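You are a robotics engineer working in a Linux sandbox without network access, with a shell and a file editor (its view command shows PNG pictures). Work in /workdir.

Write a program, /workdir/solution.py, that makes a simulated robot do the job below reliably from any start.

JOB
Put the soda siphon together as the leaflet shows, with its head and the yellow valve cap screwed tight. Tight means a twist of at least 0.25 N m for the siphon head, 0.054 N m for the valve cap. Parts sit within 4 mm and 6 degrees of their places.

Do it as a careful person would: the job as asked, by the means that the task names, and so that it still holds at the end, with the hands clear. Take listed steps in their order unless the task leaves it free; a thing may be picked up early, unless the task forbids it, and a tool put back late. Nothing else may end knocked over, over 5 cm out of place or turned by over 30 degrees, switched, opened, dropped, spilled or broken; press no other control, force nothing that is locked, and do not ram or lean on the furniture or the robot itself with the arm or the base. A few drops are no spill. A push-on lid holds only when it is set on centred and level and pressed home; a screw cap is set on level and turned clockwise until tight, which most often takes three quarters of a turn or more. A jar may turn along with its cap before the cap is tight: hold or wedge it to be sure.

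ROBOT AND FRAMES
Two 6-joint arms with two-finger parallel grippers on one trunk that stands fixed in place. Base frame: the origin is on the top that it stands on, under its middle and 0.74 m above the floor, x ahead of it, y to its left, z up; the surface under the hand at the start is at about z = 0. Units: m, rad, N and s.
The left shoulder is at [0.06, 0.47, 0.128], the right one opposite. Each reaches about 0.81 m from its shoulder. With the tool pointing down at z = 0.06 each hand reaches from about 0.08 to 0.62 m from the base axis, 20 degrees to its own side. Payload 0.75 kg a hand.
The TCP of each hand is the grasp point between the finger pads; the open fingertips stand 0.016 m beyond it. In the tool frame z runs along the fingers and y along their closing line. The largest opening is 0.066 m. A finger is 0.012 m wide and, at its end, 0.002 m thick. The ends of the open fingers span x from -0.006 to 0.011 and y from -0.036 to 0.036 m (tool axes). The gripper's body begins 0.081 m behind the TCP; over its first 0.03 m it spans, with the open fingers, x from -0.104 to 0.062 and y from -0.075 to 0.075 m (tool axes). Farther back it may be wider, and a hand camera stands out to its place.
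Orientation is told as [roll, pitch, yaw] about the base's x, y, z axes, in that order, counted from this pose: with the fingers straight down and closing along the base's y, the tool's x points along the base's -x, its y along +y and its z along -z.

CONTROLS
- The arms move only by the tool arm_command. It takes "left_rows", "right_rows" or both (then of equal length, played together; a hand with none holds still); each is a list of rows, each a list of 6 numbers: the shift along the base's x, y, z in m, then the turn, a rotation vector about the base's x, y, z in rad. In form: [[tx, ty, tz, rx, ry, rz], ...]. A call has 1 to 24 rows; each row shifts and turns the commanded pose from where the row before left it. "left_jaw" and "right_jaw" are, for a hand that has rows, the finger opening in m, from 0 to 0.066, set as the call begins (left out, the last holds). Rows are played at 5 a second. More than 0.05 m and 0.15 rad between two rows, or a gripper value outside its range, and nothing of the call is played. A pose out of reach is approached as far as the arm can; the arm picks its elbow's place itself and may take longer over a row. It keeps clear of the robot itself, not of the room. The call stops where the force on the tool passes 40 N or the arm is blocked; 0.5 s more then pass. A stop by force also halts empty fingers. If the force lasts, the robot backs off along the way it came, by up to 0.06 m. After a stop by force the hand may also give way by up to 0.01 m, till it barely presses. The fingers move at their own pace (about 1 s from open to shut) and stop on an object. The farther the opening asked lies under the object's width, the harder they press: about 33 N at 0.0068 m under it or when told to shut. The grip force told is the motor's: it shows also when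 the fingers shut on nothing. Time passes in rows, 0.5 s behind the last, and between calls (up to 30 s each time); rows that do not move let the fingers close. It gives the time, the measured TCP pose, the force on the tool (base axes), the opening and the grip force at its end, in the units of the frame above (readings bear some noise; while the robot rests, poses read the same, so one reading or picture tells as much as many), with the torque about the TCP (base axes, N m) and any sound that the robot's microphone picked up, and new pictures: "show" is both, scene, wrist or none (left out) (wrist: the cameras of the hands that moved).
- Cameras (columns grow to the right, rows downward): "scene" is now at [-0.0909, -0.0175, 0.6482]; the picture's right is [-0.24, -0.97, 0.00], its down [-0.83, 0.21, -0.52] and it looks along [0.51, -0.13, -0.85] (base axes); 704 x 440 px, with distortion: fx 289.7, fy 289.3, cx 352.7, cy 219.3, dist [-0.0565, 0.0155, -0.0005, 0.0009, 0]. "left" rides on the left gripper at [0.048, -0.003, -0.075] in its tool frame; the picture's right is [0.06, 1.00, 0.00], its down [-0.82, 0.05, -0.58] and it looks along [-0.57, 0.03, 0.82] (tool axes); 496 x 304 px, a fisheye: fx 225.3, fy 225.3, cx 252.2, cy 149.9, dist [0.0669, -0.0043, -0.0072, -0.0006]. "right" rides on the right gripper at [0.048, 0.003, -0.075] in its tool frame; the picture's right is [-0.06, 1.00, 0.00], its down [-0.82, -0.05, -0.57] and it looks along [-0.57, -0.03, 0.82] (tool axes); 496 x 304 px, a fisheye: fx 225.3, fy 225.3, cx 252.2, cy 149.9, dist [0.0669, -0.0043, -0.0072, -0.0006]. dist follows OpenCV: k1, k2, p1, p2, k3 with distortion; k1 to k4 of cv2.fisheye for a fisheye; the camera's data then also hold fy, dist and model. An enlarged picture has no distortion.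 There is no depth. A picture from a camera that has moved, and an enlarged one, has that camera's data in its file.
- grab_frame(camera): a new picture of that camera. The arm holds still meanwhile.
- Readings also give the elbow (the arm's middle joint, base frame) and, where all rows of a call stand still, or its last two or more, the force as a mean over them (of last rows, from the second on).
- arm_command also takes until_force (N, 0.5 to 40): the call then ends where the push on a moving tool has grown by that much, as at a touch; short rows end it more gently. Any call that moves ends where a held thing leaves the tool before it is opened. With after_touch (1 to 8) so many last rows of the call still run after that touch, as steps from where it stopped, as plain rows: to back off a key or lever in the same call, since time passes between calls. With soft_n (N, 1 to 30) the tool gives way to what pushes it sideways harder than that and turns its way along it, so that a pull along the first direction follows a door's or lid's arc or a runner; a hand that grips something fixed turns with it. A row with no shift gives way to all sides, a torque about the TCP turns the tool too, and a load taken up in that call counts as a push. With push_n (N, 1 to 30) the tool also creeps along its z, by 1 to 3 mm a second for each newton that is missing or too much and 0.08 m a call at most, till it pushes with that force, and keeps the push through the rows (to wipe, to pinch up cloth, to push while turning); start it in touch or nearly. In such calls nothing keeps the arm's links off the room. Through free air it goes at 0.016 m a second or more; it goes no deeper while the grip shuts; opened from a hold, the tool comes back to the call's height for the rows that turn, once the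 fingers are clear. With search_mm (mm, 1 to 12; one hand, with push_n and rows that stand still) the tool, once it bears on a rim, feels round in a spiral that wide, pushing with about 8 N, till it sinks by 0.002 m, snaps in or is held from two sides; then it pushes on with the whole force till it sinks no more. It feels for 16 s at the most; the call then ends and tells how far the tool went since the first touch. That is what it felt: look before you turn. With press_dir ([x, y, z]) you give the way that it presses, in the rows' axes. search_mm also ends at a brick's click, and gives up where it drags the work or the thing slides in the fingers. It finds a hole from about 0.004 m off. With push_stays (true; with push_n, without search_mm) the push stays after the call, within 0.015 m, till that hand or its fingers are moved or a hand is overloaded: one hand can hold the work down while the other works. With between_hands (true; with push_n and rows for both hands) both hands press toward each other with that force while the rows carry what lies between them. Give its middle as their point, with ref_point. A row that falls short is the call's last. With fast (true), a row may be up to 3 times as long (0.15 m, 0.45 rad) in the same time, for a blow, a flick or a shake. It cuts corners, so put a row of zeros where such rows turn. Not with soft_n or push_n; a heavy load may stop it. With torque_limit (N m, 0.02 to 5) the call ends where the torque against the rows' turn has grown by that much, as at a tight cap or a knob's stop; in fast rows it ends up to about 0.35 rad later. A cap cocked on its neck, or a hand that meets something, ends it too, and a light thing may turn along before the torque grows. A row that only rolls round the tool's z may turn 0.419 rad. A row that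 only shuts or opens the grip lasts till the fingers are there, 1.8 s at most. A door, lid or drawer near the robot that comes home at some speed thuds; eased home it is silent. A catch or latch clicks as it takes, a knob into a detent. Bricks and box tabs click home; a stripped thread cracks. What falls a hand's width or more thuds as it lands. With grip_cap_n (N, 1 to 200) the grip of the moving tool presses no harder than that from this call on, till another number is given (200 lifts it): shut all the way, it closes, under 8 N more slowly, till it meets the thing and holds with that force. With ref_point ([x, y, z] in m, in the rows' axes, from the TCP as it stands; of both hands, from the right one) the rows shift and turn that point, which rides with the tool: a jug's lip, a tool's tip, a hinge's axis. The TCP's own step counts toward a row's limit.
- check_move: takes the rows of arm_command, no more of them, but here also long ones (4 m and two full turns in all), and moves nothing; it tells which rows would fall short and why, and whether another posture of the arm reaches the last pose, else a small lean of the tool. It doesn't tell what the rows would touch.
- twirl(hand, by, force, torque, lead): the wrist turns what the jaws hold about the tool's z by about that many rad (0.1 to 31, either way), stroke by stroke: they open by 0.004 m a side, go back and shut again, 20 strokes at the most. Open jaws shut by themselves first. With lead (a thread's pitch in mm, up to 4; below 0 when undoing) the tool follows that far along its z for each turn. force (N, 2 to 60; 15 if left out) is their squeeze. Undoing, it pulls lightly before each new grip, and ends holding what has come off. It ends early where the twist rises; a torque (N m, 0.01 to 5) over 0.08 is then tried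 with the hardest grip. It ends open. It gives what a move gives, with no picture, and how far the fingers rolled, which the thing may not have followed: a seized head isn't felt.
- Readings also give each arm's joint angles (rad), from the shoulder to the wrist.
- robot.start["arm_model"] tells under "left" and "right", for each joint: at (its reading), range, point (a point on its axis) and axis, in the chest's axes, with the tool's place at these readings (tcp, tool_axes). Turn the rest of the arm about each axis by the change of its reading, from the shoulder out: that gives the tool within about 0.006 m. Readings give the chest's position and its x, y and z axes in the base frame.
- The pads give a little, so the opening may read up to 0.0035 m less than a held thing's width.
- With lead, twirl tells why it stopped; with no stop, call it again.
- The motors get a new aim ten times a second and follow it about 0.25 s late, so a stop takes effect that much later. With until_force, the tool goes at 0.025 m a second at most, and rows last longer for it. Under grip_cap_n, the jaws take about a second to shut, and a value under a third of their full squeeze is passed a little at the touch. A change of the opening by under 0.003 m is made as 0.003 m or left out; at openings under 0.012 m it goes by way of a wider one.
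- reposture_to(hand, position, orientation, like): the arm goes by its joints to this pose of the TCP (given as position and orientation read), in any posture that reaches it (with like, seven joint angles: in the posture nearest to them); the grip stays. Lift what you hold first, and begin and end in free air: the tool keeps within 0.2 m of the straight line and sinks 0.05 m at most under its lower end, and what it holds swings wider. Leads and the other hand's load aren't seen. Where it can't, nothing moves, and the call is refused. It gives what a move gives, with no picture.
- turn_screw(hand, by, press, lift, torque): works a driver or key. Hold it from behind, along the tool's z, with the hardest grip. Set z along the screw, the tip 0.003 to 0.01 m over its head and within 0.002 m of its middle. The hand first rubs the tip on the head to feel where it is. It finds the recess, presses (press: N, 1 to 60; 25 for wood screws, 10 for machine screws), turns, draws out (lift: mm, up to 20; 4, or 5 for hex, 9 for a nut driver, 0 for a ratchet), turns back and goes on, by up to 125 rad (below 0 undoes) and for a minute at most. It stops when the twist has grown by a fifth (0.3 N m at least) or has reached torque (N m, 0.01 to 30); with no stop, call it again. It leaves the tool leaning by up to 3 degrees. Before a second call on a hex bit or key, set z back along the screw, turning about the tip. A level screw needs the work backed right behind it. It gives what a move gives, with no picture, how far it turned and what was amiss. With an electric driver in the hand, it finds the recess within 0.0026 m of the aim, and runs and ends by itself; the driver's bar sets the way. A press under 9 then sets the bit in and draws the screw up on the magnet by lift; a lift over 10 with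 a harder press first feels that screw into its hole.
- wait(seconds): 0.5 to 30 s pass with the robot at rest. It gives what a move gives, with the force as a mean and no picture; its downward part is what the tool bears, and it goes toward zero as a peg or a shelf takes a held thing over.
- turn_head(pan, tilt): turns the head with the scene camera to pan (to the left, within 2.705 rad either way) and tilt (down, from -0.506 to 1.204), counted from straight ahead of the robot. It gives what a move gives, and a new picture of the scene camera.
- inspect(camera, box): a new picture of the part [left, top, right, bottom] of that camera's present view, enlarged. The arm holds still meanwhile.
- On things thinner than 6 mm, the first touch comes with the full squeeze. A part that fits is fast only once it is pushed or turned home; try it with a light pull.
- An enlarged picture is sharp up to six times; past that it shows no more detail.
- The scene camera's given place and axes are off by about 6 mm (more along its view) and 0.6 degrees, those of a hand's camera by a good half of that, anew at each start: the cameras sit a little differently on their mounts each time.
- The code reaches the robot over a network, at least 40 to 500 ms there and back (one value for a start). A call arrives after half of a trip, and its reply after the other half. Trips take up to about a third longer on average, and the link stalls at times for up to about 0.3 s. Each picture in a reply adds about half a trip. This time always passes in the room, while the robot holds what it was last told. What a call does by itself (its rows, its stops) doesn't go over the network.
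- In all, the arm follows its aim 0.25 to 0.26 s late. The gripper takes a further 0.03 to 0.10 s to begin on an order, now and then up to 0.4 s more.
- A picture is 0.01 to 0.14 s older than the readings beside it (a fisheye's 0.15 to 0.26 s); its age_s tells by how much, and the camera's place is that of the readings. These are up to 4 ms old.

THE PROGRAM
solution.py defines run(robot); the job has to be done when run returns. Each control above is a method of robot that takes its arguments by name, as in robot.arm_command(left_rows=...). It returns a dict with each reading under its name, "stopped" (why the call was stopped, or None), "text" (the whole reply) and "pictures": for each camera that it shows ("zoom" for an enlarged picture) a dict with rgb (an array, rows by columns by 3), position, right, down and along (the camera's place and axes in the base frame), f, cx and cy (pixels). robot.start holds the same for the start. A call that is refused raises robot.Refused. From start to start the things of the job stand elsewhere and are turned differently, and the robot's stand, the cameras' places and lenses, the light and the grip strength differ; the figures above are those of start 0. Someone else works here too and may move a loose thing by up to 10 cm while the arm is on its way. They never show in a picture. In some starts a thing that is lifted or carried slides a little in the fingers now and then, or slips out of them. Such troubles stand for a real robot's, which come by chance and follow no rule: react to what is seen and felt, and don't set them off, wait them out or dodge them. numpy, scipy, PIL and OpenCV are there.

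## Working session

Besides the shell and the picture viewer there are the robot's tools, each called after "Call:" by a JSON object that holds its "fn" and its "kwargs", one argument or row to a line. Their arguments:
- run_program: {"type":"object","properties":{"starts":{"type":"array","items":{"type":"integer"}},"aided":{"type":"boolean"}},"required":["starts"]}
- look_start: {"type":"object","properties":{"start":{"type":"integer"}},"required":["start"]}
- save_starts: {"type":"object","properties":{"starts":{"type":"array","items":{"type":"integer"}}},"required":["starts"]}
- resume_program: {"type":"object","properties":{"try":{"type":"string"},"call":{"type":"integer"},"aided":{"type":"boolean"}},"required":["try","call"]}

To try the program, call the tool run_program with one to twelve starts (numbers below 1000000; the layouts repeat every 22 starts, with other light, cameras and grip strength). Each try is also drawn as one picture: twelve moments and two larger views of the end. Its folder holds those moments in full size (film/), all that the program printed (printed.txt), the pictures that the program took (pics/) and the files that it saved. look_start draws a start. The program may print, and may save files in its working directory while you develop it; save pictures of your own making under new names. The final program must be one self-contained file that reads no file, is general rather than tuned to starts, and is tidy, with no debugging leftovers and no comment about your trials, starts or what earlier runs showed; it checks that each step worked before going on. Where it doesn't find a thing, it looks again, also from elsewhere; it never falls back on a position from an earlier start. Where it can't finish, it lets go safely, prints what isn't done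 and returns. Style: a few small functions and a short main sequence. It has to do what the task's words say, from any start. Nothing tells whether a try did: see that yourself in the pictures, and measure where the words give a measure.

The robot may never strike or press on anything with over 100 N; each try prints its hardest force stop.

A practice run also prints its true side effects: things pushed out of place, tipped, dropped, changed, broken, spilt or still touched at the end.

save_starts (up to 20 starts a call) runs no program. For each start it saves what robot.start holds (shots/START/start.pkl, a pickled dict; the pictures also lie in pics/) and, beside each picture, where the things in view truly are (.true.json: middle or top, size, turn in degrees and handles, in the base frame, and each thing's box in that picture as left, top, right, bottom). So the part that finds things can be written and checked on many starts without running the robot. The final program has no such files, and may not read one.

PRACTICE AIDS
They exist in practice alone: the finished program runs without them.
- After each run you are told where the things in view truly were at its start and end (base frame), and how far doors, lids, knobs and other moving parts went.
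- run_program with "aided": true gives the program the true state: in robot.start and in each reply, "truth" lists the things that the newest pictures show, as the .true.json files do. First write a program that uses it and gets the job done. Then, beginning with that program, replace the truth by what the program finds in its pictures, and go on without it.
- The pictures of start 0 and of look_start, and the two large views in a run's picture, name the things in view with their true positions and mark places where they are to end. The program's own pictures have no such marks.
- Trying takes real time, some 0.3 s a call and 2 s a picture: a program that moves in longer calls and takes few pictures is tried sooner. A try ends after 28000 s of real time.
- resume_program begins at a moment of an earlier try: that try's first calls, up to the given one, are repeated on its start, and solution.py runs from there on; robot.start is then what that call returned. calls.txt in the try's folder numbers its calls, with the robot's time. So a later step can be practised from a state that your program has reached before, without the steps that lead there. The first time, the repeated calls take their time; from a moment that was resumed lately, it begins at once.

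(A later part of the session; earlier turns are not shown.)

View /workdir/runs/021_start24/film.png

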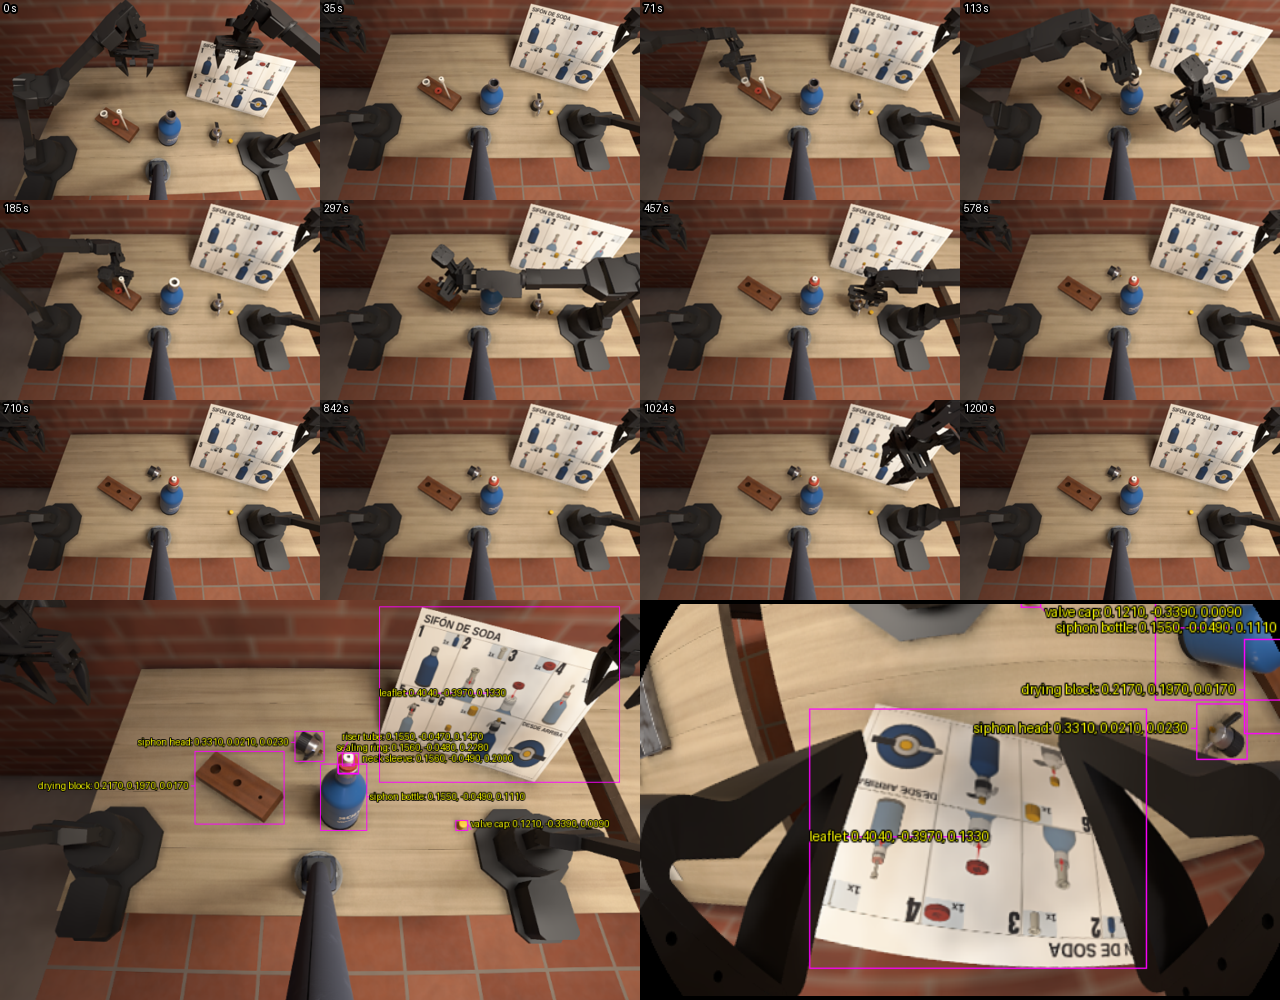

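```bash
cd /workdir; cat src/a_geom.py src/b_vision.py
```

```text
"""Puts a soda siphon together: neck sleeve, sealing ring, riser tube, siphon head, valve cap.

The left hand stacks the three loose parts into the bottle and then holds its neck, while the right hand screws on
the head and the cap. Every pose comes from fitting the outline of a part to the edges in enlarged pictures.
"""
from collections import namedtuple
from copy import copy
from itertools import product

import cv2
import numpy as np
from scipy.spatial import ConvexHull
from scipy.spatial.transform import Rotation

X, Y, Z = np.eye(3)
DOWN = np.diag([-1., 1., -1.])
MM = 1e-3
RAY = np.r_[0.6:12:0.7, 12:60:1.5, 60:250:3]*MM


class Setback(Exception):
    """A step did not work out."""


# ---------------------------------------------------------------- geometry

def norm(v):
    return np.linalg.norm(v, axis=-1)


def unit(v):
    return v/np.maximum(norm(v), 1e-12)[..., None]


def rotation(vector):
    return cv2.Rodrigues(np.array(vector, float))[0]


def arc(a, b):
    """The shortest turn, as a rotation vector, from direction a to direction b."""
    return unit(np.cross(a, b))*np.arctan2(norm(np.cross(a, b)), a @ b)


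def spread(shift, turn):
    return np.diag(np.r_[np.ones(3)*shift, np.ones(3)*turn]**2)


class Pose:
    """A rigid placement: rotation matrix R and position p."""

    def __init__(self, R=np.eye(3), p=np.zeros(3)):
        self.R, self.p, self.z = np.array(R, float), np.array(p, float), np.array(R, float)[:, 2]

    def __call__(self, points):
        return np.asarray(points) @ self.R.T + self.p

    def __matmul__(self, other):
        return Pose(self.R @ other.R, self(other.p))

    def __sub__(self, other):
        return np.r_[self.p - other.p, Rotation.from_matrix(self.R @ other.R.T).as_rotvec()]

    def inv(self):
        return Pose(self.R.T, -self.p @ self.R)

    def moved(self, shift=0., turn=(0, 0, 0)):
        return Pose(rotation(turn) @ self.R, self.p + shift)


def tool_axes(azimuth, tilt):
    """The tool pointing down, raised by tilt toward that azimuth."""
    return rotation(azimuth*Z) @ rotation(-tilt*Y) @ DOWN


class Shape:
    """A turned outline of (radius, height, marks), with straight edges and solids that stand out from it, in mm.

    Mark c: a circle shows at that corner. Mark o: it shows only where the surface turns away from the eye.
    Mark s: the stretch that follows shows in silhouette."""

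    def __init__(self, outline=(), lines=(), solids=()):
        self.solids = [Hull(points) for points in solids]
        self.corners = np.array([corner[:2] for corner in outline]).reshape(-1, 2)*MM
        self.marks = [corner[2:] and corner[2] for corner in outline]
        self.lines, (self.radius, self.height) = np.reshape(lines, (-1, 2, 3))*MM, self.corners.max(0, initial=0)
        self.round, self.section = not len(lines), np.zeros((2500, 250), np.uint8)
        if outline:
            cv2.fillPoly(self.section, [np.int32((self.corners + [0, 0.25])*5e3*16)], 1, shift=4)
            self.section = cv2.erode(self.section, np.ones((3, 3)))

    def hides(self, points, eye):
        """Which of the points lie behind the shape, seen from eye."""
        ways, far = unit(eye - points), norm(eye - points)
        hidden = np.any([far < 0, *(solid.hides(points, eye) for solid in self.solids)], axis=0)
        nearest = -(points*ways)[:, :2].sum(1)/np.maximum(norm(ways[:, :2])**2, 1e-9)
        near = np.flatnonzero(norm((points + ways*np.clip(nearest, 0, far)[:, None])[:, :2]) < self.radius)
        x, y, z = (points[near, None] + ways[near, None]*np.minimum(RAY, far[near, None])[..., None]).T
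        cells = np.int32(np.clip([(z + 0.25)*5e3 + .5, np.hypot(x, y)*5e3 + .5], 0, [[[2499]], [[249]]]))
        hidden[near] |= self.section[cells[0], cells[1]].any(0)
        return hidden

    def contour(self, eye, gap):
        """Points, about gap apart, and tangents of the edges that show from eye."""
        bearing, far = np.arctan2(eye[1], eye[0]), np.hypot(eye[0], eye[1])
        lines, points, tangents = list(self.lines), [], []
        for (r0, z0), (r, z), (r2, z2), marks in zip(self.corners, self.corners[1:], self.corners[2:], self.marks[1:]):
            if 'c' in marks or 'o' in marks:
                a = np.linspace(0, 2*np.pi, int(np.clip(2*np.pi*r/gap, 12, 200)), endpoint=False) + bearing
                out, up = far*np.cos(a - bearing) - r, eye[2] - z
                a = a[((z - z0)*out - (r - r0)*up > 0) != ((z2 - z)*out - (r2 - r)*up > 0)] if 'o' in marks else a
                points.append(np.c_[r*np.cos(a), r*np.sin(a), z + 0*a])
                tangents.append(np.c_[-np.sin(a), np.cos(a), 0*a])
            if 's' in marks and abs(cosine := (r - (r2 - r)*(z - eye[2])/(z2 - z))/far) < 0.98:
                for a in bearing + np.arccos(cosine)*np.array([-1, 1]):
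                    lines.append(np.array([[r*np.cos(a), r*np.sin(a), z], [r2*np.cos(a), r2*np.sin(a), z2]]))
        for start, end in lines:
            n = int(np.clip(norm(np.cross(unit(eye - start), end - start))/gap, 1, 120))
            points.append(start + np.outer((np.arange(n) + .5)/n, end - start))
            tangents.append(np.tile(unit(end - start), (n, 1)))
        return np.vstack(points), np.vstack(tangents)


class Hull:
    """The convex solid around points given in mm; it only hides things."""

    def __init__(self, points):
        self.faces = ConvexHull(np.array(points)*MM).equations

    def hides(self, points, eye):
        start, end = (np.atleast_2d(p) @ self.faces[:, :3].T + self.faces[:, 3] for p in (points, eye))
        crossing = start/(start - end + 1e-15)
        enters, leaves = np.where(start > end, crossing, 0).max(1), np.where(start > end, 1, crossing).min(1)
        return np.maximum(enters, 0) < np.minimum(leaves, 1)


class Body:
    """A shape at a pose. What lies under the height `sunk` of its frame is out of sight; `squash` deforms it."""

    sunk, squash, bystanders, mates = -1., np.eye(3), (), ()

    def __init__(self, shape, pose):
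        self.shape, self.pose = shape, pose

    def at(self, pose):
        twin = copy(self)
        twin.pose = pose
        return twin

    def amid(self, bystanders, mates):
        """A twin that these bodies may hide; the mates go along wherever it is tried."""
        twin = copy(self)
        twin.bystanders, twin.mates = bystanders, [mate.at(self.pose.inv() @ mate.pose) for mate in mates]
        return twin

    def blockers(self):
        return [self, *self.bystanders, *(mate.at(self.pose @ mate.pose) for mate in self.mates)]

    def play(self, shift, lean, spin):
        """The covariance of its pose. A round body's spin does not show, so that is held fast."""
        covariance, axis = spread(shift, lean), np.r_[0, 0, 0, self.pose.z]
        return covariance + ((1e-3 if self.shape.round else spin)**2 - lean**2)*np.outer(axis, axis)


# ---------------------------------------------------------------- fitting outlines to pictures

Match = namedtuple('Match', 'view body points pixels normals weights score', defaults=[0.])
NO_MATCH = Match(None, None, (), (), (), ())
SURE = 0.5
TABLE = np.arange(-0.07, 0.45, 0.003), np.arange(-0.55, 0.45, 0.003)


class View:
    """An enlarged picture, taken by the camera `eye`."""

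    def __init__(self, picture, eye):
        self.eye, self.rgb, self.f = eye, picture['rgb'], picture['f']
        self.middle = np.array([picture['cx'], picture['cy']])
        smooth = cv2.GaussianBlur(np.float32(self.rgb), (0, 0), 1.0)
        self.slopes = cv2.Sobel(smooth, -1, 1, 0)/8, cv2.Sobel(smooth, -1, 0, 1)/8
        self.noise = max(0.12, 0.8*np.median(norm(self.slopes[0])))
        self.maps = {shrink: [self.edge_map(angle, shrink) for angle in np.arange(12)*np.pi/12] for shrink in (2, 4)}

    def distinct(self, gx, gy, nx, ny):
        """The slope across a line with the normal (nx, ny), and how clearly (0 to 1) it makes an edge."""
        across = norm(gx*nx + gy*ny)
        excess = np.maximum(across - 2*norm(gy*nx - gx*ny) - self.noise, 0)
        return across, excess/(excess + 3*self.noise)

    def edge_map(self, angle, shrink):
        """How much each pixel of the shrunk picture stands out as an edge with its normal at that angle."""
        half = [cv2.resize(slope, None, fx=.5, fy=.5, interpolation=cv2.INTER_AREA) for slope in self.slopes]
        clear = self.distinct(*half, np.float32(np.cos(angle)), np.float32(np.sin(angle)))[1]
        clear = cv2.resize(clear, None, fx=2/shrink, fy=2/shrink, interpolation=cv2.INTER_AREA)
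        clear = cv2.GaussianBlur(cv2.dilate(clear, np.ones((3, 3)))/2 + clear/2, (0, 0), 0.8)
        return clear - 0.6*cv2.blur(clear, (13, 13))

    def project(self, points):
        local = self.eye.pose.inv()(points)
        return local[..., :2]/np.maximum(local[..., 2:], MM)*self.f + self.middle

    def scale(self, body):
        """The size of a pixel where the body's axis passes the middle of the picture."""
        ray = self.eye.pose.R @ unit(np.r_[np.array(self.rgb.shape[1::-1])/2 - self.middle, self.f])
        axis = body.pose(np.outer(np.linspace(0, body.shape.height, 9), Z)) - self.eye.pose.p
        return max(axis[np.argmax(unit(axis) @ ray)] @ self.eye.pose.z, 0.03)/self.f

    def outline(self, body, margin=4, gap=5):
        """The visible contour points of a body: in its own frame, in pixels, and their normals in the picture."""
        eye = self.eye.pose.p
        points, tangents = body.shape.contour(body.pose.inv()(eye), 0.7*gap*self.scale(body))
        pixels = self.project(body.pose(points @ body.squash))
        normals = unit(self.project(body.pose((points + 1e-5*tangents) @ body.squash)) - pixels)[:, ::-1]*[1, -1]
        inside = np.all((pixels > margin) & (pixels < np.array(self.rgb.shape[1::-1]) - 1 - margin), axis=1)
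        shown = np.flatnonzero(inside & (points[:, 2] >= body.sunk))
        for blocker in body.blockers():
            shown = shown[~blocker.shape.hides((blocker.pose.inv() @ body.pose)(points[shown]), blocker.pose.inv()(eye))]
        shown = shown[np.unique(pixels[shown]//gap @ [1, 1000], return_index=True)[1]]
        return points[shown] @ body.squash, pixels[shown], normals[shown]

    def rates(self, points, normals, pivot):
        """How fast the pixels of points move along their normals as the points shift, and turn about the pivot."""
        local = self.eye.pose.inv()(points)
        rate = np.c_[normals, -(normals*local[:, :2]).sum(1)/local[:, 2]]*self.f/local[:, 2:] @ self.eye.pose.R.T
        return np.c_[rate, np.cross(points - pivot, rate)]

    def match(self, body, reach):
        """Pairs each visible contour point with the likeliest edge within reach (pixels) along its normal."""
        points, pixels, normals = self.outline(body)
        if not len(points):
            return NO_MATCH
        offsets, rows = np.arange(-reach - .5, reach + .6, .5), np.arange(len(points))
        sideways = np.arange(-3, 3.1, 1.5)[:, None]*(normals[:, ::-1]*[-1, 1])[:, None, None]
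        at = np.float32(pixels[:, None, None] + offsets[:, None, None]*normals[:, None, None] + sideways)
        slopes = [cv2.remap(slope, at.reshape(len(at), -1, 2), None, cv2.INTER_LINEAR).reshape(len(at), -1, 5, 3).mean(2)
                  for slope in self.slopes]
        across, clear = self.distinct(*slopes, normals[:, :1, None], normals[:, 1:, None])
        a, b, c = across[:, :-2], across[:, 1:-1], across[:, 2:]
        clear = clear[:, 1:-1]*((b >= a) & (b > c))
        best = np.argmax(clear*np.exp(-(offsets[1:-1]/reach)**2), axis=1)
        fine = np.clip((a - c)[rows, best]/np.minimum(2*(a - 2*b + c)[rows, best], -1e-6), -1, 1)
        found = pixels + (offsets[1:-1][best] + fine/2)[:, None]*normals
        return Match(self, body, points, found, normals, clear[rows, best])


def misfit(match):
    return ((match.pixels - match.view.project(match.body.pose(match.points)))*match.normals).sum(1)


def adjust(matches, priors, slack=np.inf, rounds=3):
    """Moves the bodies and cameras in priors, {body: (expected pose, covariance)}, till the matches agree."""
    slots = {body: slice(6*i, 6*i + 6) for i, body in enumerate(priors)}
    for _ in range(rounds):
        normal, pull = np.zeros((6*len(slots), 6*len(slots))), np.zeros(6*len(slots))
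        for body, (pose, covariance) in priors.items():
            weight = np.linalg.inv(covariance)
            normal[slots[body], slots[body]], pull[slots[body]] = weight, weight @ (pose - body.pose)
        for match in matches:
            world, error, jacobian = match.body.pose(match.points), misfit(match), np.zeros((len(match.points), len(pull)))
            for body, sign in ((match.body, 1), (match.view.eye, -1)):
                if body in slots:
                    jacobian[:, slots[body]] = sign*match.view.rates(world, match.normals, body.pose.p)
            weights = match.weights/(1 + (error/slack)**2)**2/6
            normal, pull = normal + jacobian.T*weights @ jacobian, pull + jacobian.T*weights @ error
        step = np.linalg.solve(normal, pull)
        for body, slot in slots.items():
            body.pose = body.pose.moved(step[slot][:3], step[slot][3:])


def merge(matches, match, priors):
    """Adds a match and adjusts the poses to it, unless it is at odds with the matches so far."""
    poses, joint = {body: body.pose for body in priors}, [*matches, match]
    adjust(joint, priors)
    if all(np.average(misfit(m)**2, weights=m.weights) < 1 + (0.3*MM/m.view.scale(m.body))**2 for m in joint):
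        return joint
    for body, pose in poses.items():
        body.pose = pose
    return matches


def fit(view, body, expected, doubt, lean):
    """Draws the body onto the nearest edges and scores that match.

    The score is the share of the contour that lies on an edge, averaged with the share for the way it is least held.
    Marks are lost for a short contour, the more so in a wide search, and for lying far from the expected pose."""
    grain = max(1, 0.22*MM/view.scale(body))
    for reach in np.round(grain*np.array([6, 4, 3, 2, 2])):
        if (match := view.match(body, reach)) is NO_MATCH:
            return match
        adjust([match], {body: (expected, body.play(doubt, lean, lean))}, 0.35*reach, 2)
    hits = (np.abs(misfit(match)) < 1.2*grain) & (match.weights > 0.2)
    rates = view.rates(body.pose(match.points), match.normals, body.pose.p)
    floor = np.linalg.inv(spread(MM, 0.02))*20
    least = np.linalg.eigvals(np.linalg.solve(rates.T @ rates + floor, rates.T*hits @ rates + floor)).real.min()
    away = norm((body.pose(match.points) - expected(match.points)).mean(0))/doubt
    score = (least + hits.mean())/2*min(hits.sum()/(30 + 1500*doubt), 1) - 0.08*away**2
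    return match._replace(weights=match.weights*hits, score=score)


def slide(view, pixels, normals, reach, shrink):
    """The shift, of up to reach pixels, at which contour points meet the most edges, and a score for it."""
    k = int(min(reach, 400)/shrink) + 1
    score = np.zeros((2*k + 1, 2*k + 1), np.float32)
    directions = np.int32(np.round(np.arctan2(normals[:, 1], normals[:, 0])*12/np.pi)) % 12
    for (u, v), direction in zip((np.int32((pixels + 0.5)//shrink) - k).tolist(), directions):
        patch = view.maps[shrink][direction][max(v, 0):max(v + 2*k + 1, 0), max(u, 0):max(u + 2*k + 1, 0)]
        score[max(-v, 0):, max(-u, 0):][:patch.shape[0], :patch.shape[1]] += patch
    v, u = np.unravel_index(score.argmax(), score.shape)
    return np.array([u - k, v - k])*shrink, score.max()/max(len(pixels), 20)


def scatter(view, body, doubt, lean, count, shrink):
    """Tries that many depths and leans of a body, each slid across the view; gives scores and poses, best first."""
    reach = doubt/view.scale(body)
    points, _, normals = view.outline(body, margin=-reach/3, gap=12)
    if len(points) < 8:
        return []
    middle, trials = body.pose(points.mean(0)), []
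    for sample in (0.5 + np.outer(np.arange(count), [0.8567, 0.7339, 0.6287, 0.5386])) % 1*2 - 1:
        place = middle + doubt*sample[0]*unit(middle - view.eye.pose.p)
        pose = Pose(rotation(body.pose.R @ (sample[1:]*[1, 1, not body.shape.round])*lean), place) @ body.pose.moved(-middle)
        shift, score = slide(view, view.project(pose(points)), normals, reach, shrink)
        start, end = (unit(np.r_[view.project(place) + s - view.middle, view.f]) @ view.eye.pose.R.T for s in (0, shift))
        trials.append((score, pose.moved((end - start)*norm(place - view.eye.pose.p))))
    return sorted(trials, key=lambda trial: -trial[0])


def better(*matches):
    return max(matches, key=lambda match: match.score)


def polish(view, body, pose, doubt, lean):
    """Fits the body from the best of some poses close around that one, and again for as long as that gains."""
    best, gain = NO_MATCH, 1.
    while gain > 0.03 and best.score < 0.8 and (near := scatter(view, body.at(pose), doubt/5 + MM, lean/2.5, 40, 2)):
        match = fit(view, body.at(near[0][1]), body.pose, doubt, lean)
        best, gain, pose = better(best, match), match.score - best.score, match.body and match.body.pose
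    return best


def search(view, body, doubt, lean):
    """The best match for the body up to doubt (m) and lean (rad) from where it is expected."""
    best, tried, apart = NO_MATCH, [], np.repeat([0.3*doubt, 0.6*lean], 3)
    for _, pose in scatter(view, body, doubt, lean, int(8000*doubt) + 10, 4 if doubt > 6*MM else 2)[:30]:
        if len(tried) < 6 and best.score < 0.75 and all(norm((pose - other)/apart) > 1 for other in tried):
            tried.append(pose)
            best = better(best, polish(view, body, pose, doubt, lean))
    return best


class Camera:
    """One of the robot's cameras, at its best known pose."""

    def __init__(self, robot, name, picture):
        self.robot, self.name, self.lens = robot, name, picture
        axes = np.transpose([picture['right'], picture['down'], picture['along']])
        self.pose = Pose(Rotation.from_matrix(axes).as_matrix(), picture['position'])

    def pixels(self, points):
        local, lens = self.pose.inv()(points), self.lens
        angle = np.arctan2(norm(local[:, :2]), local[:, 2])
        radius = angle if lens['model'] == 'fisheye' else np.tan(np.minimum(angle, 1.2))
        radius = radius*(1 + lens['dist'][0]*radius**2 + lens['dist'][1]*radius**4)
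        return unit(local[:, :2])*radius[:, None]*lens['f'] + [lens['cx'], lens['cy']]

    def zoom(self, points, radius):
        """An enlarged view of the balls of that radius around those of the points that are in sight, or None."""
        size, pixels = np.array(self.lens['rgb'].shape[1::-1]), self.pixels(points)
        reach = radius*self.lens['f']/norm(points - self.pose.p)[:, None]
        shown = np.all((pixels > -reach/3) & (pixels < size + reach/3), axis=1)
        if not shown.any():
            return None
        box = np.clip([(pixels - reach)[shown].min(0), (pixels + reach)[shown].max(0)], 0, size)
        return View(self.robot.inspect(camera=self.name, box=np.int32(box).ravel().tolist())['pictures']['zoom'], self)

    def screened(self, point, screens):
        """Whether the line of sight to a point passes through one of the screens (balls)."""
        return np.any(norm(np.cross(unit(point - self.pose.p), screens[:, :3] - self.pose.p)) < screens[:, 3])

    def patches(self, tint, height, radius):
        """Places at that height where a patch of that size has most of the tint, best first.

        The tint weighs the logarithms of red, green and blue."""
        rgb = self.robot.grab_frame(camera=self.name)['pictures'][self.name]['rgb']
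        places, cells = np.stack(np.meshgrid(*TABLE, [height]), axis=-1)[:, :, 0], radius/0.003
        pixels = np.float32(self.pixels(places.reshape(-1, 3))).reshape(len(places), -1, 2)
        plan = cv2.remap(np.log(rgb + 12.) @ tint, pixels, None, cv2.INTER_LINEAR, None, cv2.BORDER_REPLICATE)
        plan = cv2.morphologyEx(plan, cv2.MORPH_TOPHAT, np.ones((int(2.6*cells),)*2))
        rise = cv2.GaussianBlur(plan, (0, 0), 0.7*cells) - cv2.GaussianBlur(plan, (0, 0), 2*cells)
        rise *= np.where((places[..., 0] > 0.25 - height/2) & (places[..., 1] < -0.04), 0.5, 1)  # the leaflet's pictures
        peaks = (rise == cv2.dilate(rise, np.ones((11, 11)))) & (rise > 0.005)
        return places[peaks][np.argsort(-rise[peaks])]
```

```bash
cd /workdir; cat src/c_arm.py src/d_cell.py
```

```text
# ---------------------------------------------------------------- arms

AXES = np.array([Z, Y, Y, Z, Y, Z])
LINKS = np.array([0*Z, 0.06*X + 0.3*Z, 0.3*Z, 0*Z, 0.2*Z, 0*Z])
LIMITS = np.array([[-3.054, -1.815, 0.035, -3.054, -1.833, -3.054], [3.054, 1.222, 3.107, 3.054, 2.199, 3.054]])
JOINT_DOUBT = np.diag(np.array([0.015, 0.03, 0.03, 0.04, 0.05, 0.04])**2)
FINE = np.array([0.3*MM, 0.3*MM, 1*MM, 0.015, 0.015, 0.015])
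OPEN = 0.066

# The gripper in its tool frame (mm): a finger's y counts from its pad; balls are centre and radius.
FINGER_EDGES = np.array([[(17, 20, -25), (9, 1.55, 16)], [(6, 0, 16), (-1, 0, 16)], [(-1, 0, 16), (-23.3, 6.17, -45)]])
FINGER = np.array([(9, 0, 16), (9, 2, 16), (-1, 0, 16), (-1, 2, 16), (17, 0, -25), (17, 20, -25), (-8, 20, -25),
                   (22, 6, -80), (22, 40, -80), (-30, 6, -80), (-30, 40, -80), (-23.3, 6, -45)])
FINGER_HULLS = Hull(FINGER), Hull(FINGER*[1, -1, 1])
FINGER_BALLS = np.array([(3, 2, 9, 7), (2, 10, -20, 15), (0, 20, -52, 22)])
HAND_HULLS = [Hull([*product(*spans)]) for spans in (((-22, 22), (-75, 75), (-72, -108)), ((-28, 28), (-28, 28), (-81, -230)),
                                                     ((-104, -40), (-23, 23), (-81, -125)), ((35, 62), (-9, 9), (-70, -100)))]
HAND_BALLS = np.array([(0, 45, -105, 30), (0, -45, -105, 30), (40, 0, -95, 25), (-75, 0, -105, 32), (0, 0, -120, 40),
                       (0, 0, -170, 42), (0, 0, -210, 45)])


def placed(pose, balls):
    return np.c_[pose(balls[:, :3]*MM), balls[:, 3]*MM]


def eased(count):
    """Fractions of a way, for that many rows at full pace, that start and end gently."""
    count = int(1.5*count) + 1
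    return (1 - np.cos(np.pi*np.arange(1, count + 1)/count))/2


def lead(q, way):
    """How far ahead of the joints the aim has to be for them to move that way."""
    stretch = max(0., q[1] + 0.4)
    return (way*np.array([2.5, 9 + 14*stretch, 7, 4, 4, 2]) - [0, 6 + 30*stretch, 0, 0, 0, 0])*1e-3


class Arm:
    """One arm. Its soft joints are steered one by one against their friction, and what its camera shows corrects
    its readings. Poses and `joints` are the best guess at the true ones; `q` and `aim` are as read and as told."""

    def __init__(self, robot, side):
        self.robot, self.side = robot, side
        self.shoulder = np.array([0.06, 0.47 if side == 'left' else -0.47, 0.128])
        self.offset = np.zeros(6)
        self.camera, self.mount, self.load = Camera(robot, side, robot.start['pictures'][side]), Pose(), None
        camera = self.camera.pose
        self.read(robot.start)
        self.aim = self.solve(Pose(DOWN, self.pose.p))
        self.mount, self.camera.pose = self.pose.inv() @ camera, camera

    @property
    def pose(self):
        return self.camera.pose @ self.mount.inv()

    @property
    def joints(self):
        return self.q + self.offset

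    def frames(self, q):
        """The frames at the far ends of the six links; the last one is the tool's."""
        frames = [Pose(p=self.shoulder)]
        for angle, axis, link in zip(q, AXES, LINKS):
            R = frames[-1].R @ rotation(angle*axis)
            frames.append(Pose(R, frames[-1].p + R @ link))
        return frames[1:]

    def jacobian(self, q, point):
        frames = self.frames(q)
        axes = np.array([frame.R @ axis for frame, axis in zip(frames, AXES)])
        return np.c_[np.cross(axes, point - [self.shoulder, *(frame.p for frame in frames[:5])]), axes].T

    def solve(self, pose):
        """The joint angles for a tool pose; for one out of reach, those of the stretched arm."""
        x, y, z = pose.p - norm(LINKS[4])*pose.z - self.shoulder
        upper, fore, kink = norm(LINKS[1]), norm(LINKS[2]), np.arctan2(LINKS[1, 0], LINKS[1, 2])
        bend = np.arccos(np.clip((x*x + y*y + z*z - upper**2 - fore**2)/(2*upper*fore), -1, 1))
        lean = np.arctan2(np.hypot(x, y), z) - np.arctan2(fore*np.sin(bend), upper + fore*np.cos(bend))
        W = (rotation(np.arctan2(y, x)*Z) @ rotation((lean + bend)*Y)).T @ pose.R
        return np.array([np.arctan2(y, x), lean - kink, bend + kink, np.arctan2(W[1, 2], W[0, 2]),
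                         np.arccos(np.clip(W[2, 2], -1, 1)), np.arctan2(W[2, 1], -W[2, 0])])

    def read(self, reply):
        side = self.side
        tool = Pose(Rotation.from_euler('xyz', reply[side + '_orientation']).as_matrix() @ DOWN, reply[side + '_position'])
        q = np.delete(reply[side + '_joint angles'], 2)*([-1, 1, 1, -1, 1, -1] if side == 'left' else 1)
        weights = np.r_[1, 1, 1, .15, .15, .15]
        J = weights[:, None]*self.jacobian(q, tool.p)
        self.q = q + np.linalg.solve(J.T @ J + 4e-4*np.eye(6), J.T @ (weights*(tool - self.frames(q)[-1])))
        self.reply, self.width = reply, reply[side + '_grip_width']
        self.camera.pose = self.frames(self.joints)[-1] @ self.mount
        if self.load:
            self.load.follow()

    def camera_doubt(self):
        J = self.jacobian(self.joints, self.camera.pose.p)
        return J @ JOINT_DOUBT @ J.T + spread(1e-4, 1e-3)

    def believe_camera(self):
        """Sets the joints' offsets so that the camera lies where its pictures have put it."""
        seen = self.camera.pose
        for _ in range(3):
            self.camera.pose = self.frames(self.joints)[-1] @ self.mount
            J = self.jacobian(self.joints, self.camera.pose.p)
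            self.offset = self.offset + JOINT_DOUBT @ J.T @ np.linalg.solve(self.camera_doubt(), seen - self.camera.pose)

    def blockers(self):
        fingers = [Body(hull, self.pose @ Pose(p=side*self.width/2*Y)) for hull, side in zip(FINGER_HULLS, (1, -1))]
        return fingers + [Body(hull, self.pose) for hull in HAND_HULLS]

    def balls(self, q):
        """Balls that cover forearm, hand and load at these joint angles."""
        frames, finger = self.frames(q), FINGER_BALLS + [0, self.width/2/MM, 0, 0]
        balls = [placed(frames[2], np.array([(0, 0, z, 40) for z in (-60, -130, -200)])),
                 placed(frames[5], np.vstack([HAND_BALLS, finger, finger*[1, -1, 1, 1]]))]
        return np.vstack(balls + ([placed(frames[5] @ self.load.local, np.array(self.load.balls))] if self.load else []))

    def send(self, aims, **options):
        """Plays joint aims as rows; gives whether all of them were played."""
        rows, pose = [], self.frames(self.aim)[-1]
        for aim in np.clip(aims, *(LIMITS + [[0.02], [-0.02]])):
            step = self.frames(aim)[-1] - pose
            count = 1 + int(max(norm(step[:3])/0.04, norm(step[3:])/0.13, *np.abs(aim - self.aim)/0.13))
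            for self.aim in np.linspace(self.aim, aim, count + 1)[1:]:
                before, pose = pose, self.frames(self.aim)[-1]
                rows.append((pose - before).tolist())
        for first in range(0, len(rows), 24):
            self.read(self.robot.arm_command(**{self.side + '_rows': rows[first:first + 24]}, **options))
            if self.reply['stopped']:
                self.aim = self.q + lead(self.q, 0)
                return False
        return True

    def drive(self, aims):
        if not self.send(aims):
            raise Setback(f'the {self.side} arm was stopped ({self.reply["stopped"]})')

    def follow(self, path):
        """Moves along a path of joint angles, with the aim so far ahead of each joint as its friction needs."""
        path = np.vstack([self.q, path - self.offset])
        ways = np.clip(np.diff(path, axis=0)*len(path)/0.004, -1, 1)
        aims = [q + lead(q, way) for q, way in zip(path, [ways[0], *ways])]
        self.drive([*aims, aims[-1], path[-1] + lead(path[-1], 0)])
        self.aim = self.q + lead(self.q, 0)

    def line(self, start, goal, pace):
        """Joint angles along the straight way from joint angles to a tool pose, at pace (m a row)."""
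        pose, path = self.frames(start)[-1], [start]
        step = goal - pose
        for share in eased(max(norm(step[:3]), norm(step[3:])/5)/pace):
            path.append(self.solve(pose.moved(share*step[:3], share*step[3:])))
        return np.unwrap(path, axis=0)[1:]

    def move(self, goal, pace=0.008):
        self.follow(self.line(self.joints, goal, pace))

    def nudge(self, change, point, way):
        """One small step of a point; gives the joints' new ways. Shoulder and elbow only turn back where it pays."""
        J, options = self.jacobian(self.joints, point)/FINE[:, None], []
        for used in product([1], [1, 0], [1, 0], [1], [1], [1]):
            step = np.linalg.solve((J*used).T @ (J*used) + 400*np.eye(6), (J*used).T @ (change/FINE))
            options.append((norm(J @ step - change/FINE)**2 + 0.8*np.sum((used*(step*way <= 0))[1:3]), step))
        step = min(options, key=lambda option: option[0])[1]
        new_way = np.clip(way + step/[4e-3, 1e-6, 1e-6, 4e-3, 4e-3, 4e-3], -1, 1)
        self.drive([self.aim + step + lead(self.q + step, new_way) - lead(self.q, way)])
        return new_way

    def glide(self, goal, point=np.zeros(3), step=3*MM, give=9*MM):
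        """Takes a point of the tool frame straight to its place in small, corrected steps.

        Ends early, and eases off, where something holds it back by `give`; gives the distance that is left."""
        along, way, slack = unit(goal(point) - self.pose(point)), np.zeros(6), self.aim - self.q - lead(self.q, 0)
        for count in range(int(1.5*norm(goal(point) - self.pose(point))/step) + 9, -1, -1):
            error = np.r_[goal(point) - self.pose(point), (goal - self.pose)[3:]]
            strain = self.aim - self.q - lead(self.q, way) - slack
            there = norm(error/FINE) < 2.2
            if there or not count or norm(self.jacobian(self.joints, self.pose(point))[:3] @ strain) > give:
                break
            far = max(error[:3] @ along - step/2, 0)
            way = self.nudge(0.6*error + np.r_[along*(min(far, step) - 0.6*far), 0, 0, 0], self.pose(point), way)
        if way.any():
            self.drive([self.q + lead(self.q, 0) + slack + strain*(1 if there else 0.3)])
        return norm(goal(point) - self.pose(point))

    def roll(self, angle, pace, advance=0., **options):
        """Turns the wrist at pace (rad a row) while the tool goes ahead; gives whether it got all the way."""
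        end = self.solve(self.frames(self.aim)[-1] @ Pose(p=advance*Z))
        end[5] = self.aim[5] + angle
        return self.send(np.linspace(self.aim, end, int(abs(angle)/pace) + 2)[1:], **options)

    def jaws(self, opening, **options):
        self.send([self.aim]*(2 + int(abs(opening - self.width)/0.012)), **{self.side + '_jaw': opening}, **options)

    def calibrate(self):
        """Finds how the camera sits on the hand from where it sees the fingers."""
        matches, prior = [], {self.camera: (self.camera.pose, spread(0.004, 0.007))}
        tool = self.pose
        for opening in (0.03, OPEN):
            self.jaws(opening)
            edges = FINGER_EDGES + self.width/2/MM*Y
            fingers = Body(Shape(lines=[edges, edges*[1, -1, 1]]), tool)
            self.camera.pose = prior[self.camera][0]
            match = search(self.camera.zoom(tool([0*Z]), 0.048), fingers, 0.012, 0.012)
            if match.score > SURE:
                matches.append(match._replace(body=fingers))
        adjust(matches, prior)
        self.mount = tool.inv() @ self.camera.pose


# ---------------------------------------------------------------- the things of the job

def column(heights, radius):
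    return [(0, 0, z, radius) for z in heights]


# What a thing is like. Lengths are in its own frame, whose origin is the middle of the face that it sits on.
#   shape, balls: its outline, and balls (mm) that cover it
#   level, sunk: the height of its origin as it stands ready, and the height under which the block hides it
#   tint, mark: its colour, and the height and radius of the patch that shows it
#   pad, hold, width, force, tilts: the point of the tool that takes it, at what height, how wide it is there,
#       how hard it may be squeezed, and the tilts of the tool that suit
#   seat, entry, lifts: the height of its place in the siphon, how far over that it first meets the part below,
#       and the heights over that place by which it is lowered
#   pitch, torque: for a threaded part, its thread's pitch and the twist that it is tightened with
KINDS = {
    'bottle': dict(
        shape=Shape([(0, 0), (46, 0, 'cs'), (46, 15, 'cs'), (46, 134.5, 's'), (42, 146, 's'), (35.3, 154, 's'),
                     (22, 172, 's'), (18.6, 180, 's'), (18.5, 186, 'cs'), (18.5, 209), (19, 209, 's'), (19, 220),
                     (18, 222, 'c'), (15, 222, 'c'), (13.5, 220.5, 'c'), (13.5, 170), (0, 170)]),
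        balls=column((40, 80, 120), 48) + column((160,), 32) + column((190, 210), 20),
        tint=(-1, 0, 1), mark=(0.11, 0.045), pad=(0, 0, 0.006), hold=0.186, width=0.037, tilts=(-1.57, -1.65, -1.5)),
    'neck sleeve': dict(
        shape=Shape([(9.4, -50), (11.8, -50), (12.8, -49, 'cs'), (12.8, 0), (17.5, 0, 'cs'), (17.5, 5, 'c'),
                     (10.6, 5, 'c'), (9.4, 3.8, 'c'), (9.4, -50)]),
        balls=column((-5,), 18) + column((-35,), 15), level=0.056, sunk=-0.022,
        tint=(-0.5, 0, 1), mark=(0.005, 0.0175), pad=(0.002, 0, 0.009), hold=0.0025, width=0.035,
        tilts=(0.6, 0.5, 0.7, 0.8, 0.9), seat=0.222, entry=0.05, lifts=(0.038, 0.007)),
    'sealing ring': dict(
        shape=Shape([(4.7, -6), (8.7, -6), (8.7, 0), (17.5, 0, 'cs'), (17.5, 8, 'c'), (6.2, 8, 'c'), (4.7, 6.5, 'c'),
                     (4.7, -6)]),
        balls=column((4,), 18), level=0.034, sunk=0.,
        tint=(1, -1, 0), mark=(0.008, 0.0175), pad=(0.005, 0, 0.012), hold=0.007, width=0.034, force=8,
        tilts=(0.5, 0.6, 0.7, 0.8), seat=0.227, entry=0.006, lifts=(0.002,)),
    'riser tube': dict(
        shape=Shape([(0, -190.5), (4, -190.5, 'cs'), (4, 0), (9, 0, 'cs'), (8.9, 13.5, 'c'), (2.5, 13.5, 'c'), (0, 13.5)]),
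        balls=column(range(5, -190, -21), 10), level=0.1965, sunk=-0.1625,
        tint=(-0.6, 0, 1), mark=(0.011, 0.009), pad=(0.002, 0, 0.009), hold=0.007, width=0.018,
        tilts=(0.9, 0.8, 0.7, 1.0, 1.1, 1.2, 1.3), seat=0.235, entry=0.1905, lifts=(0.178, 0.11, 0.04, 0.007)),
    'siphon head': dict(
        shape=Shape([(19.5, 0), (24.8, 0, 'cs'), (24.8, 29.2, 'c'), (21.5, 29.2, 'cs'), (21.5, 45, 'c'), (20.1, 52, 'o'),
                     (10.9, 60, 'c'), (4.9, 60, 's'), (4.9, 69.8), (3.9, 71, 'c'), (0, 71), (0, 42), (19.5, 42)],
                    lines=[[(x, side*y, z), (x2, side*y, z2)] for side in (1, -1)
                           for x, x2, y, z, z2 in ((22, 40, 6.9, 52.5, 49.5), (-24, -34, 5.3, 45, 44))],
                    solids=[[*product([19], (-6.6, 6.6), (48, 52.6)), *product([57], (-6.6, 6.6), (42, 46.2))],
                            [*product((-20, -42), (-4.9, 4.9), [44]), *product((-20, -42), (-3, 3), (40, 48))]]),
        balls=column((22, 50), 25) + [(42, 0, 46, 16), (-46, 0, 36, 18)],
        tint=(-1, 0, 0.7), mark=(0.035, 0.025), hold=0.014, width=0.0496,
        seat=0.2055, entry=0.044, lifts=(0.036, 0.02, 0.007), pitch=0.0025, torque=0.5),
    'valve cap': dict(
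        shape=Shape([(5, 0), (9.85, 0, 'cs'), (9.9, 16.5, 'o'), (9.72, 17.22, 'o'), (9.21, 17.76, 'o'), (8.4, 18, 'o'),
                     (0, 18), (0, 14), (5, 14)]),
        balls=column((10,), 12),
        tint=(0, 0.9, -1), mark=(0.012, 0.009), hold=0.008, width=0.02, force=22,
        seat=0.266, entry=0.011, lifts=(0.002,), pitch=0.00125, torque=0.18)}


class Thing(Body):
    """A thing of the job. It stands on the table, or rides on a parent (a hand or the bottle) at the pose `local`."""

    level, pad, force, tilts, pitch = 0., (0, 0, 0.012), 200, (0.,), 0.

    def __init__(self, name):
        self.name, self.pose, self.parent, self.local, self.fitted = name, None, None, None, False
        vars(self).update(KINDS[name])

    def attach(self, parent):
        self.parent, self.local = parent, parent and parent.pose.inv() @ self.pose

    def follow(self):
        if self.parent:
            self.pose = self.parent.pose @ self.local

    def upright(self, position):
        return Pose(self.pose.moved(turn=arc(self.pose.z, Z)).R, position)

    def prior(self, doubt):
        """Where it is expected, and the covariance of that."""
        if self.parent and not self.fitted:
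            return self.pose, self.play(0.03*doubt, 0.06*doubt, 0.1*doubt)
        return self.upright([*self.pose.p[:2], self.level]), self.play([4*MM, 4*MM, 0.3*MM], 0.01 if self.fitted else 0.004, 0.3)

    def rests(self, spot):
        """The poses in which it may stand with its mark at that spot."""
        return [Pose(rotation(spin*Z), [*spot[:2], self.level]) for spin in SPINS[:1 if self.shape.round else None]]


# ---------------------------------------------------------------- seeing and moving in the cell

WIDE, FAIR, CLOSE = 1., 0.35, 0.18
SPINS = np.radians(np.arange(0, 360, 10))
ROBOT = np.array([(0.01, 0, 0, 0.055), *((0.01 - 0.2*z, 0, z, 0.035) for z in np.arange(0.05, 0.6, 0.05)),
                  *((x, y, z, r) for y in (0.47, -0.47) for x, z, r in ((0.06, 0, 0.1), (0.06, 0.1, 0.06), (-0.05, 0, 0.06)))])
LEAFLET = np.array([(0.27 + 0.5*z, y, z, 0.03) for y in np.arange(-0.65, -0.09, 0.05) for z in np.arange(0, 0.26, 0.05)])


def squeeze(margin, enough):
    return np.sum(np.maximum(1 - np.asarray(margin)/enough, 0)**2)


def gaps(balls, obstacles):
    return (norm(balls[:, None, :3] - obstacles[:, :3]) - obstacles[:, 3]).min(1) - balls[:, 3]


class Cell:
    """The robot and what is known of the things before it."""

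    def __init__(self, robot):
        self.robot, self.things = robot, [Thing(name) for name in KINDS]
        self.bottle = self.things[0]
        self.left, self.right = self.arms = Arm(robot, 'left'), Arm(robot, 'right')
        self.scene = Camera(robot, 'scene', robot.turn_head(pan=0., tilt=1.15)['pictures']['scene'])

    def other(self, arm):
        return self.left if arm is self.right else self.right

    def shift_bottle(self, shift):
        self.bottle.pose = self.bottle.pose.moved(shift)
        for thing in self.things:
            thing.follow()

    def subject(self, camera, thing):
        """The thing amid all that may hide it from the camera."""
        others = [(other.parent or other, other) for other in self.things if other is not thing and other.pose]
        others += [(arm, body) for arm in self.arms for body in arm.blockers()[:2 if arm.camera is camera else None]]
        group = None if thing.parent in self.arms and thing.parent.camera is camera else thing.parent or thing
        return thing.amid(*([body for owner, body in others if (owner is group) == mate] for mate in (False, True)))

    def observe(self, cameras, things, points, radius, doubt):
        """Looks at the points with each camera, and makes all poses agree with where the things show.

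        doubt tells how far off the poses may be, as a share of the worst. Gives the pairs of view and thing seen."""
        reply, matches = self.robot.wait(seconds=0.5), []
        priors = {self.scene: (self.scene.pose, spread(0.006, 0.01)*doubt**4)}
        for arm in self.arms:
            arm.read(reply)
            priors[arm.camera] = arm.camera.pose, arm.camera_doubt()*doubt**2
        views = [view for camera in cameras if (view := camera.zoom(np.array(points), radius + 0.025*doubt))]
        for reach, thing in product((doubt, CLOSE), things):
            seen, found = [(match.view, match.body) for match in matches], []
            for view in (view for view in views if (view, thing) not in seen):
                wide = CLOSE if (view, thing.parent) in seen else reach
                lean = (0.03 + 0.06*wide)*(2 if thing.parent else 1)
                found.append(search(view, self.subject(view.eye, thing), 0.025*wide, lean))
            for match in sorted((m for m in found if m.score > SURE), key=lambda m: -m.score*len(m.points)):
                priors.setdefault(thing, thing.prior(doubt))
                matches = merge(matches, match._replace(body=thing), priors)
            for other in set(self.things) - set(priors):
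                other.follow()
        for thing in things:
            thing.attach(thing.parent)
        for arm in self.arms:
            arm.believe_camera()
        return [(match.view, match.body) for match in matches]

    def locate(self, camera, thing):
        """Looks for a thing's outline on the patches of its colour; gives whether it was found."""
        screens = np.vstack([ROBOT[ROBOT[:, 2] < 0.38], *self.balls_of_things([thing])])*[1, 1, 1, 0.6]
        thing.attach(None)
        best, subject, (height, radius) = NO_MATCH, self.subject(camera, thing), thing.mark
        spots = camera.patches(thing.tint, thing.level + height, radius)
        for spot in [spot for spot in spots if not camera.screened(spot, screens)][:10]:
            if best.score < 0.6 and (view := camera.zoom(spot - np.outer([-1, 0, 1], max(height - 0.04, 0)*Z), radius + 0.045)):
                trials = [trial for pose in thing.rests(spot) for trial in scatter(view, subject.at(pose), 0.035, 0, 2, 4)]
                for _, pose in sorted(trials, key=lambda trial: -trial[0])[:1]:
                    ray = pose(height*Z) - camera.pose.p
                    pose = pose.moved(ray*(thing.level - pose.p[2])/ray[2])
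                    if not camera.screened(pose(height*Z), screens):
                        best = better(best, search(view, subject.at(pose), 0.015, 0.08))
        if best.score > SURE:
            thing.pose = best.body.pose
            for _ in range(3):
                adjust([best._replace(body=thing)], {thing: thing.prior(WIDE)})
        return best.score > SURE

    def balls_of_things(self, ignore):
        return [placed(thing.pose, np.array(thing.balls)) for thing in self.things if thing.pose and thing not in ignore]

    def obstacles(self, arm, ignore=(), with_other=True):
        other = self.other(arm)
        return np.vstack([ROBOT, LEAFLET, *self.balls_of_things([arm.load, *ignore]), *[other.balls(other.joints)]*with_other])

    def strain(self, arm, q, obstacles):
        """How near a posture comes to obstacles, the table and the joints' limits."""
        balls = arm.balls(q)
        floor = balls[:10, 2] - balls[:10, 3] - 0.02
        room = np.minimum(q - arm.offset - LIMITS[0], LIMITS[1] - q + arm.offset)
        return squeeze(gaps(balls, obstacles), 0.03) + squeeze(floor, 0.03) + 2*squeeze(room, 0.15) + 4*squeeze(q[2] - 0.2, 0.8)

    def awkward(self, arm, pose, obstacles):
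        """How ill a tool pose is suited for fine work."""
        q = arm.solve(pose)
        beyond = norm(arm.frames(q)[-1].p - pose.p)
        return self.strain(arm, q, obstacles) + 3*squeeze(q[4], 0.6) + 0.02*q[3]**2 + 500*beyond

    def travel(self, arm, goal):
        """Goes up, over and down to a pose, at the height that keeps best clear of everything."""
        end, obstacles, routes = arm.solve(goal), self.obstacles(arm), []
        for height in (0., 0.14, 0.2, 0.26, 0.29, 0.32, 0.36, 0.4, 0.46):
            up = arm.line(arm.joints, arm.pose.moved(max(height - arm.pose.p[2], 0)*Z), 0.03)
            down = arm.line(end, goal.moved(max(height - goal.p[2], 0)*Z), 0.025)
            swing = down[-1] - up[-1]
            over = up[-1] + np.outer(eased(norm(swing*[14, 14, 12, 10, 10, 9])), swing)
            route = np.vstack([up, over, down[-2::-1], end])
            routes.append((sum(self.strain(arm, q, obstacles) + 0.02 for q in route), route))
        arm.follow(min(routes, key=lambda route: route[0])[1])
        if norm(arm.pose.p - goal.p) > 0.02:
            raise Setback(f'the {arm.side} arm does not reach its place')

    def park(self, arm):
        goal = Pose(tool_axes(0, -0.1), [0.27, 0.45, 0.27] if arm is self.left else [0.22, -0.45, 0.33])
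        if norm(arm.pose.p - goal.p) > 0.03:
            self.travel(arm, goal)
```

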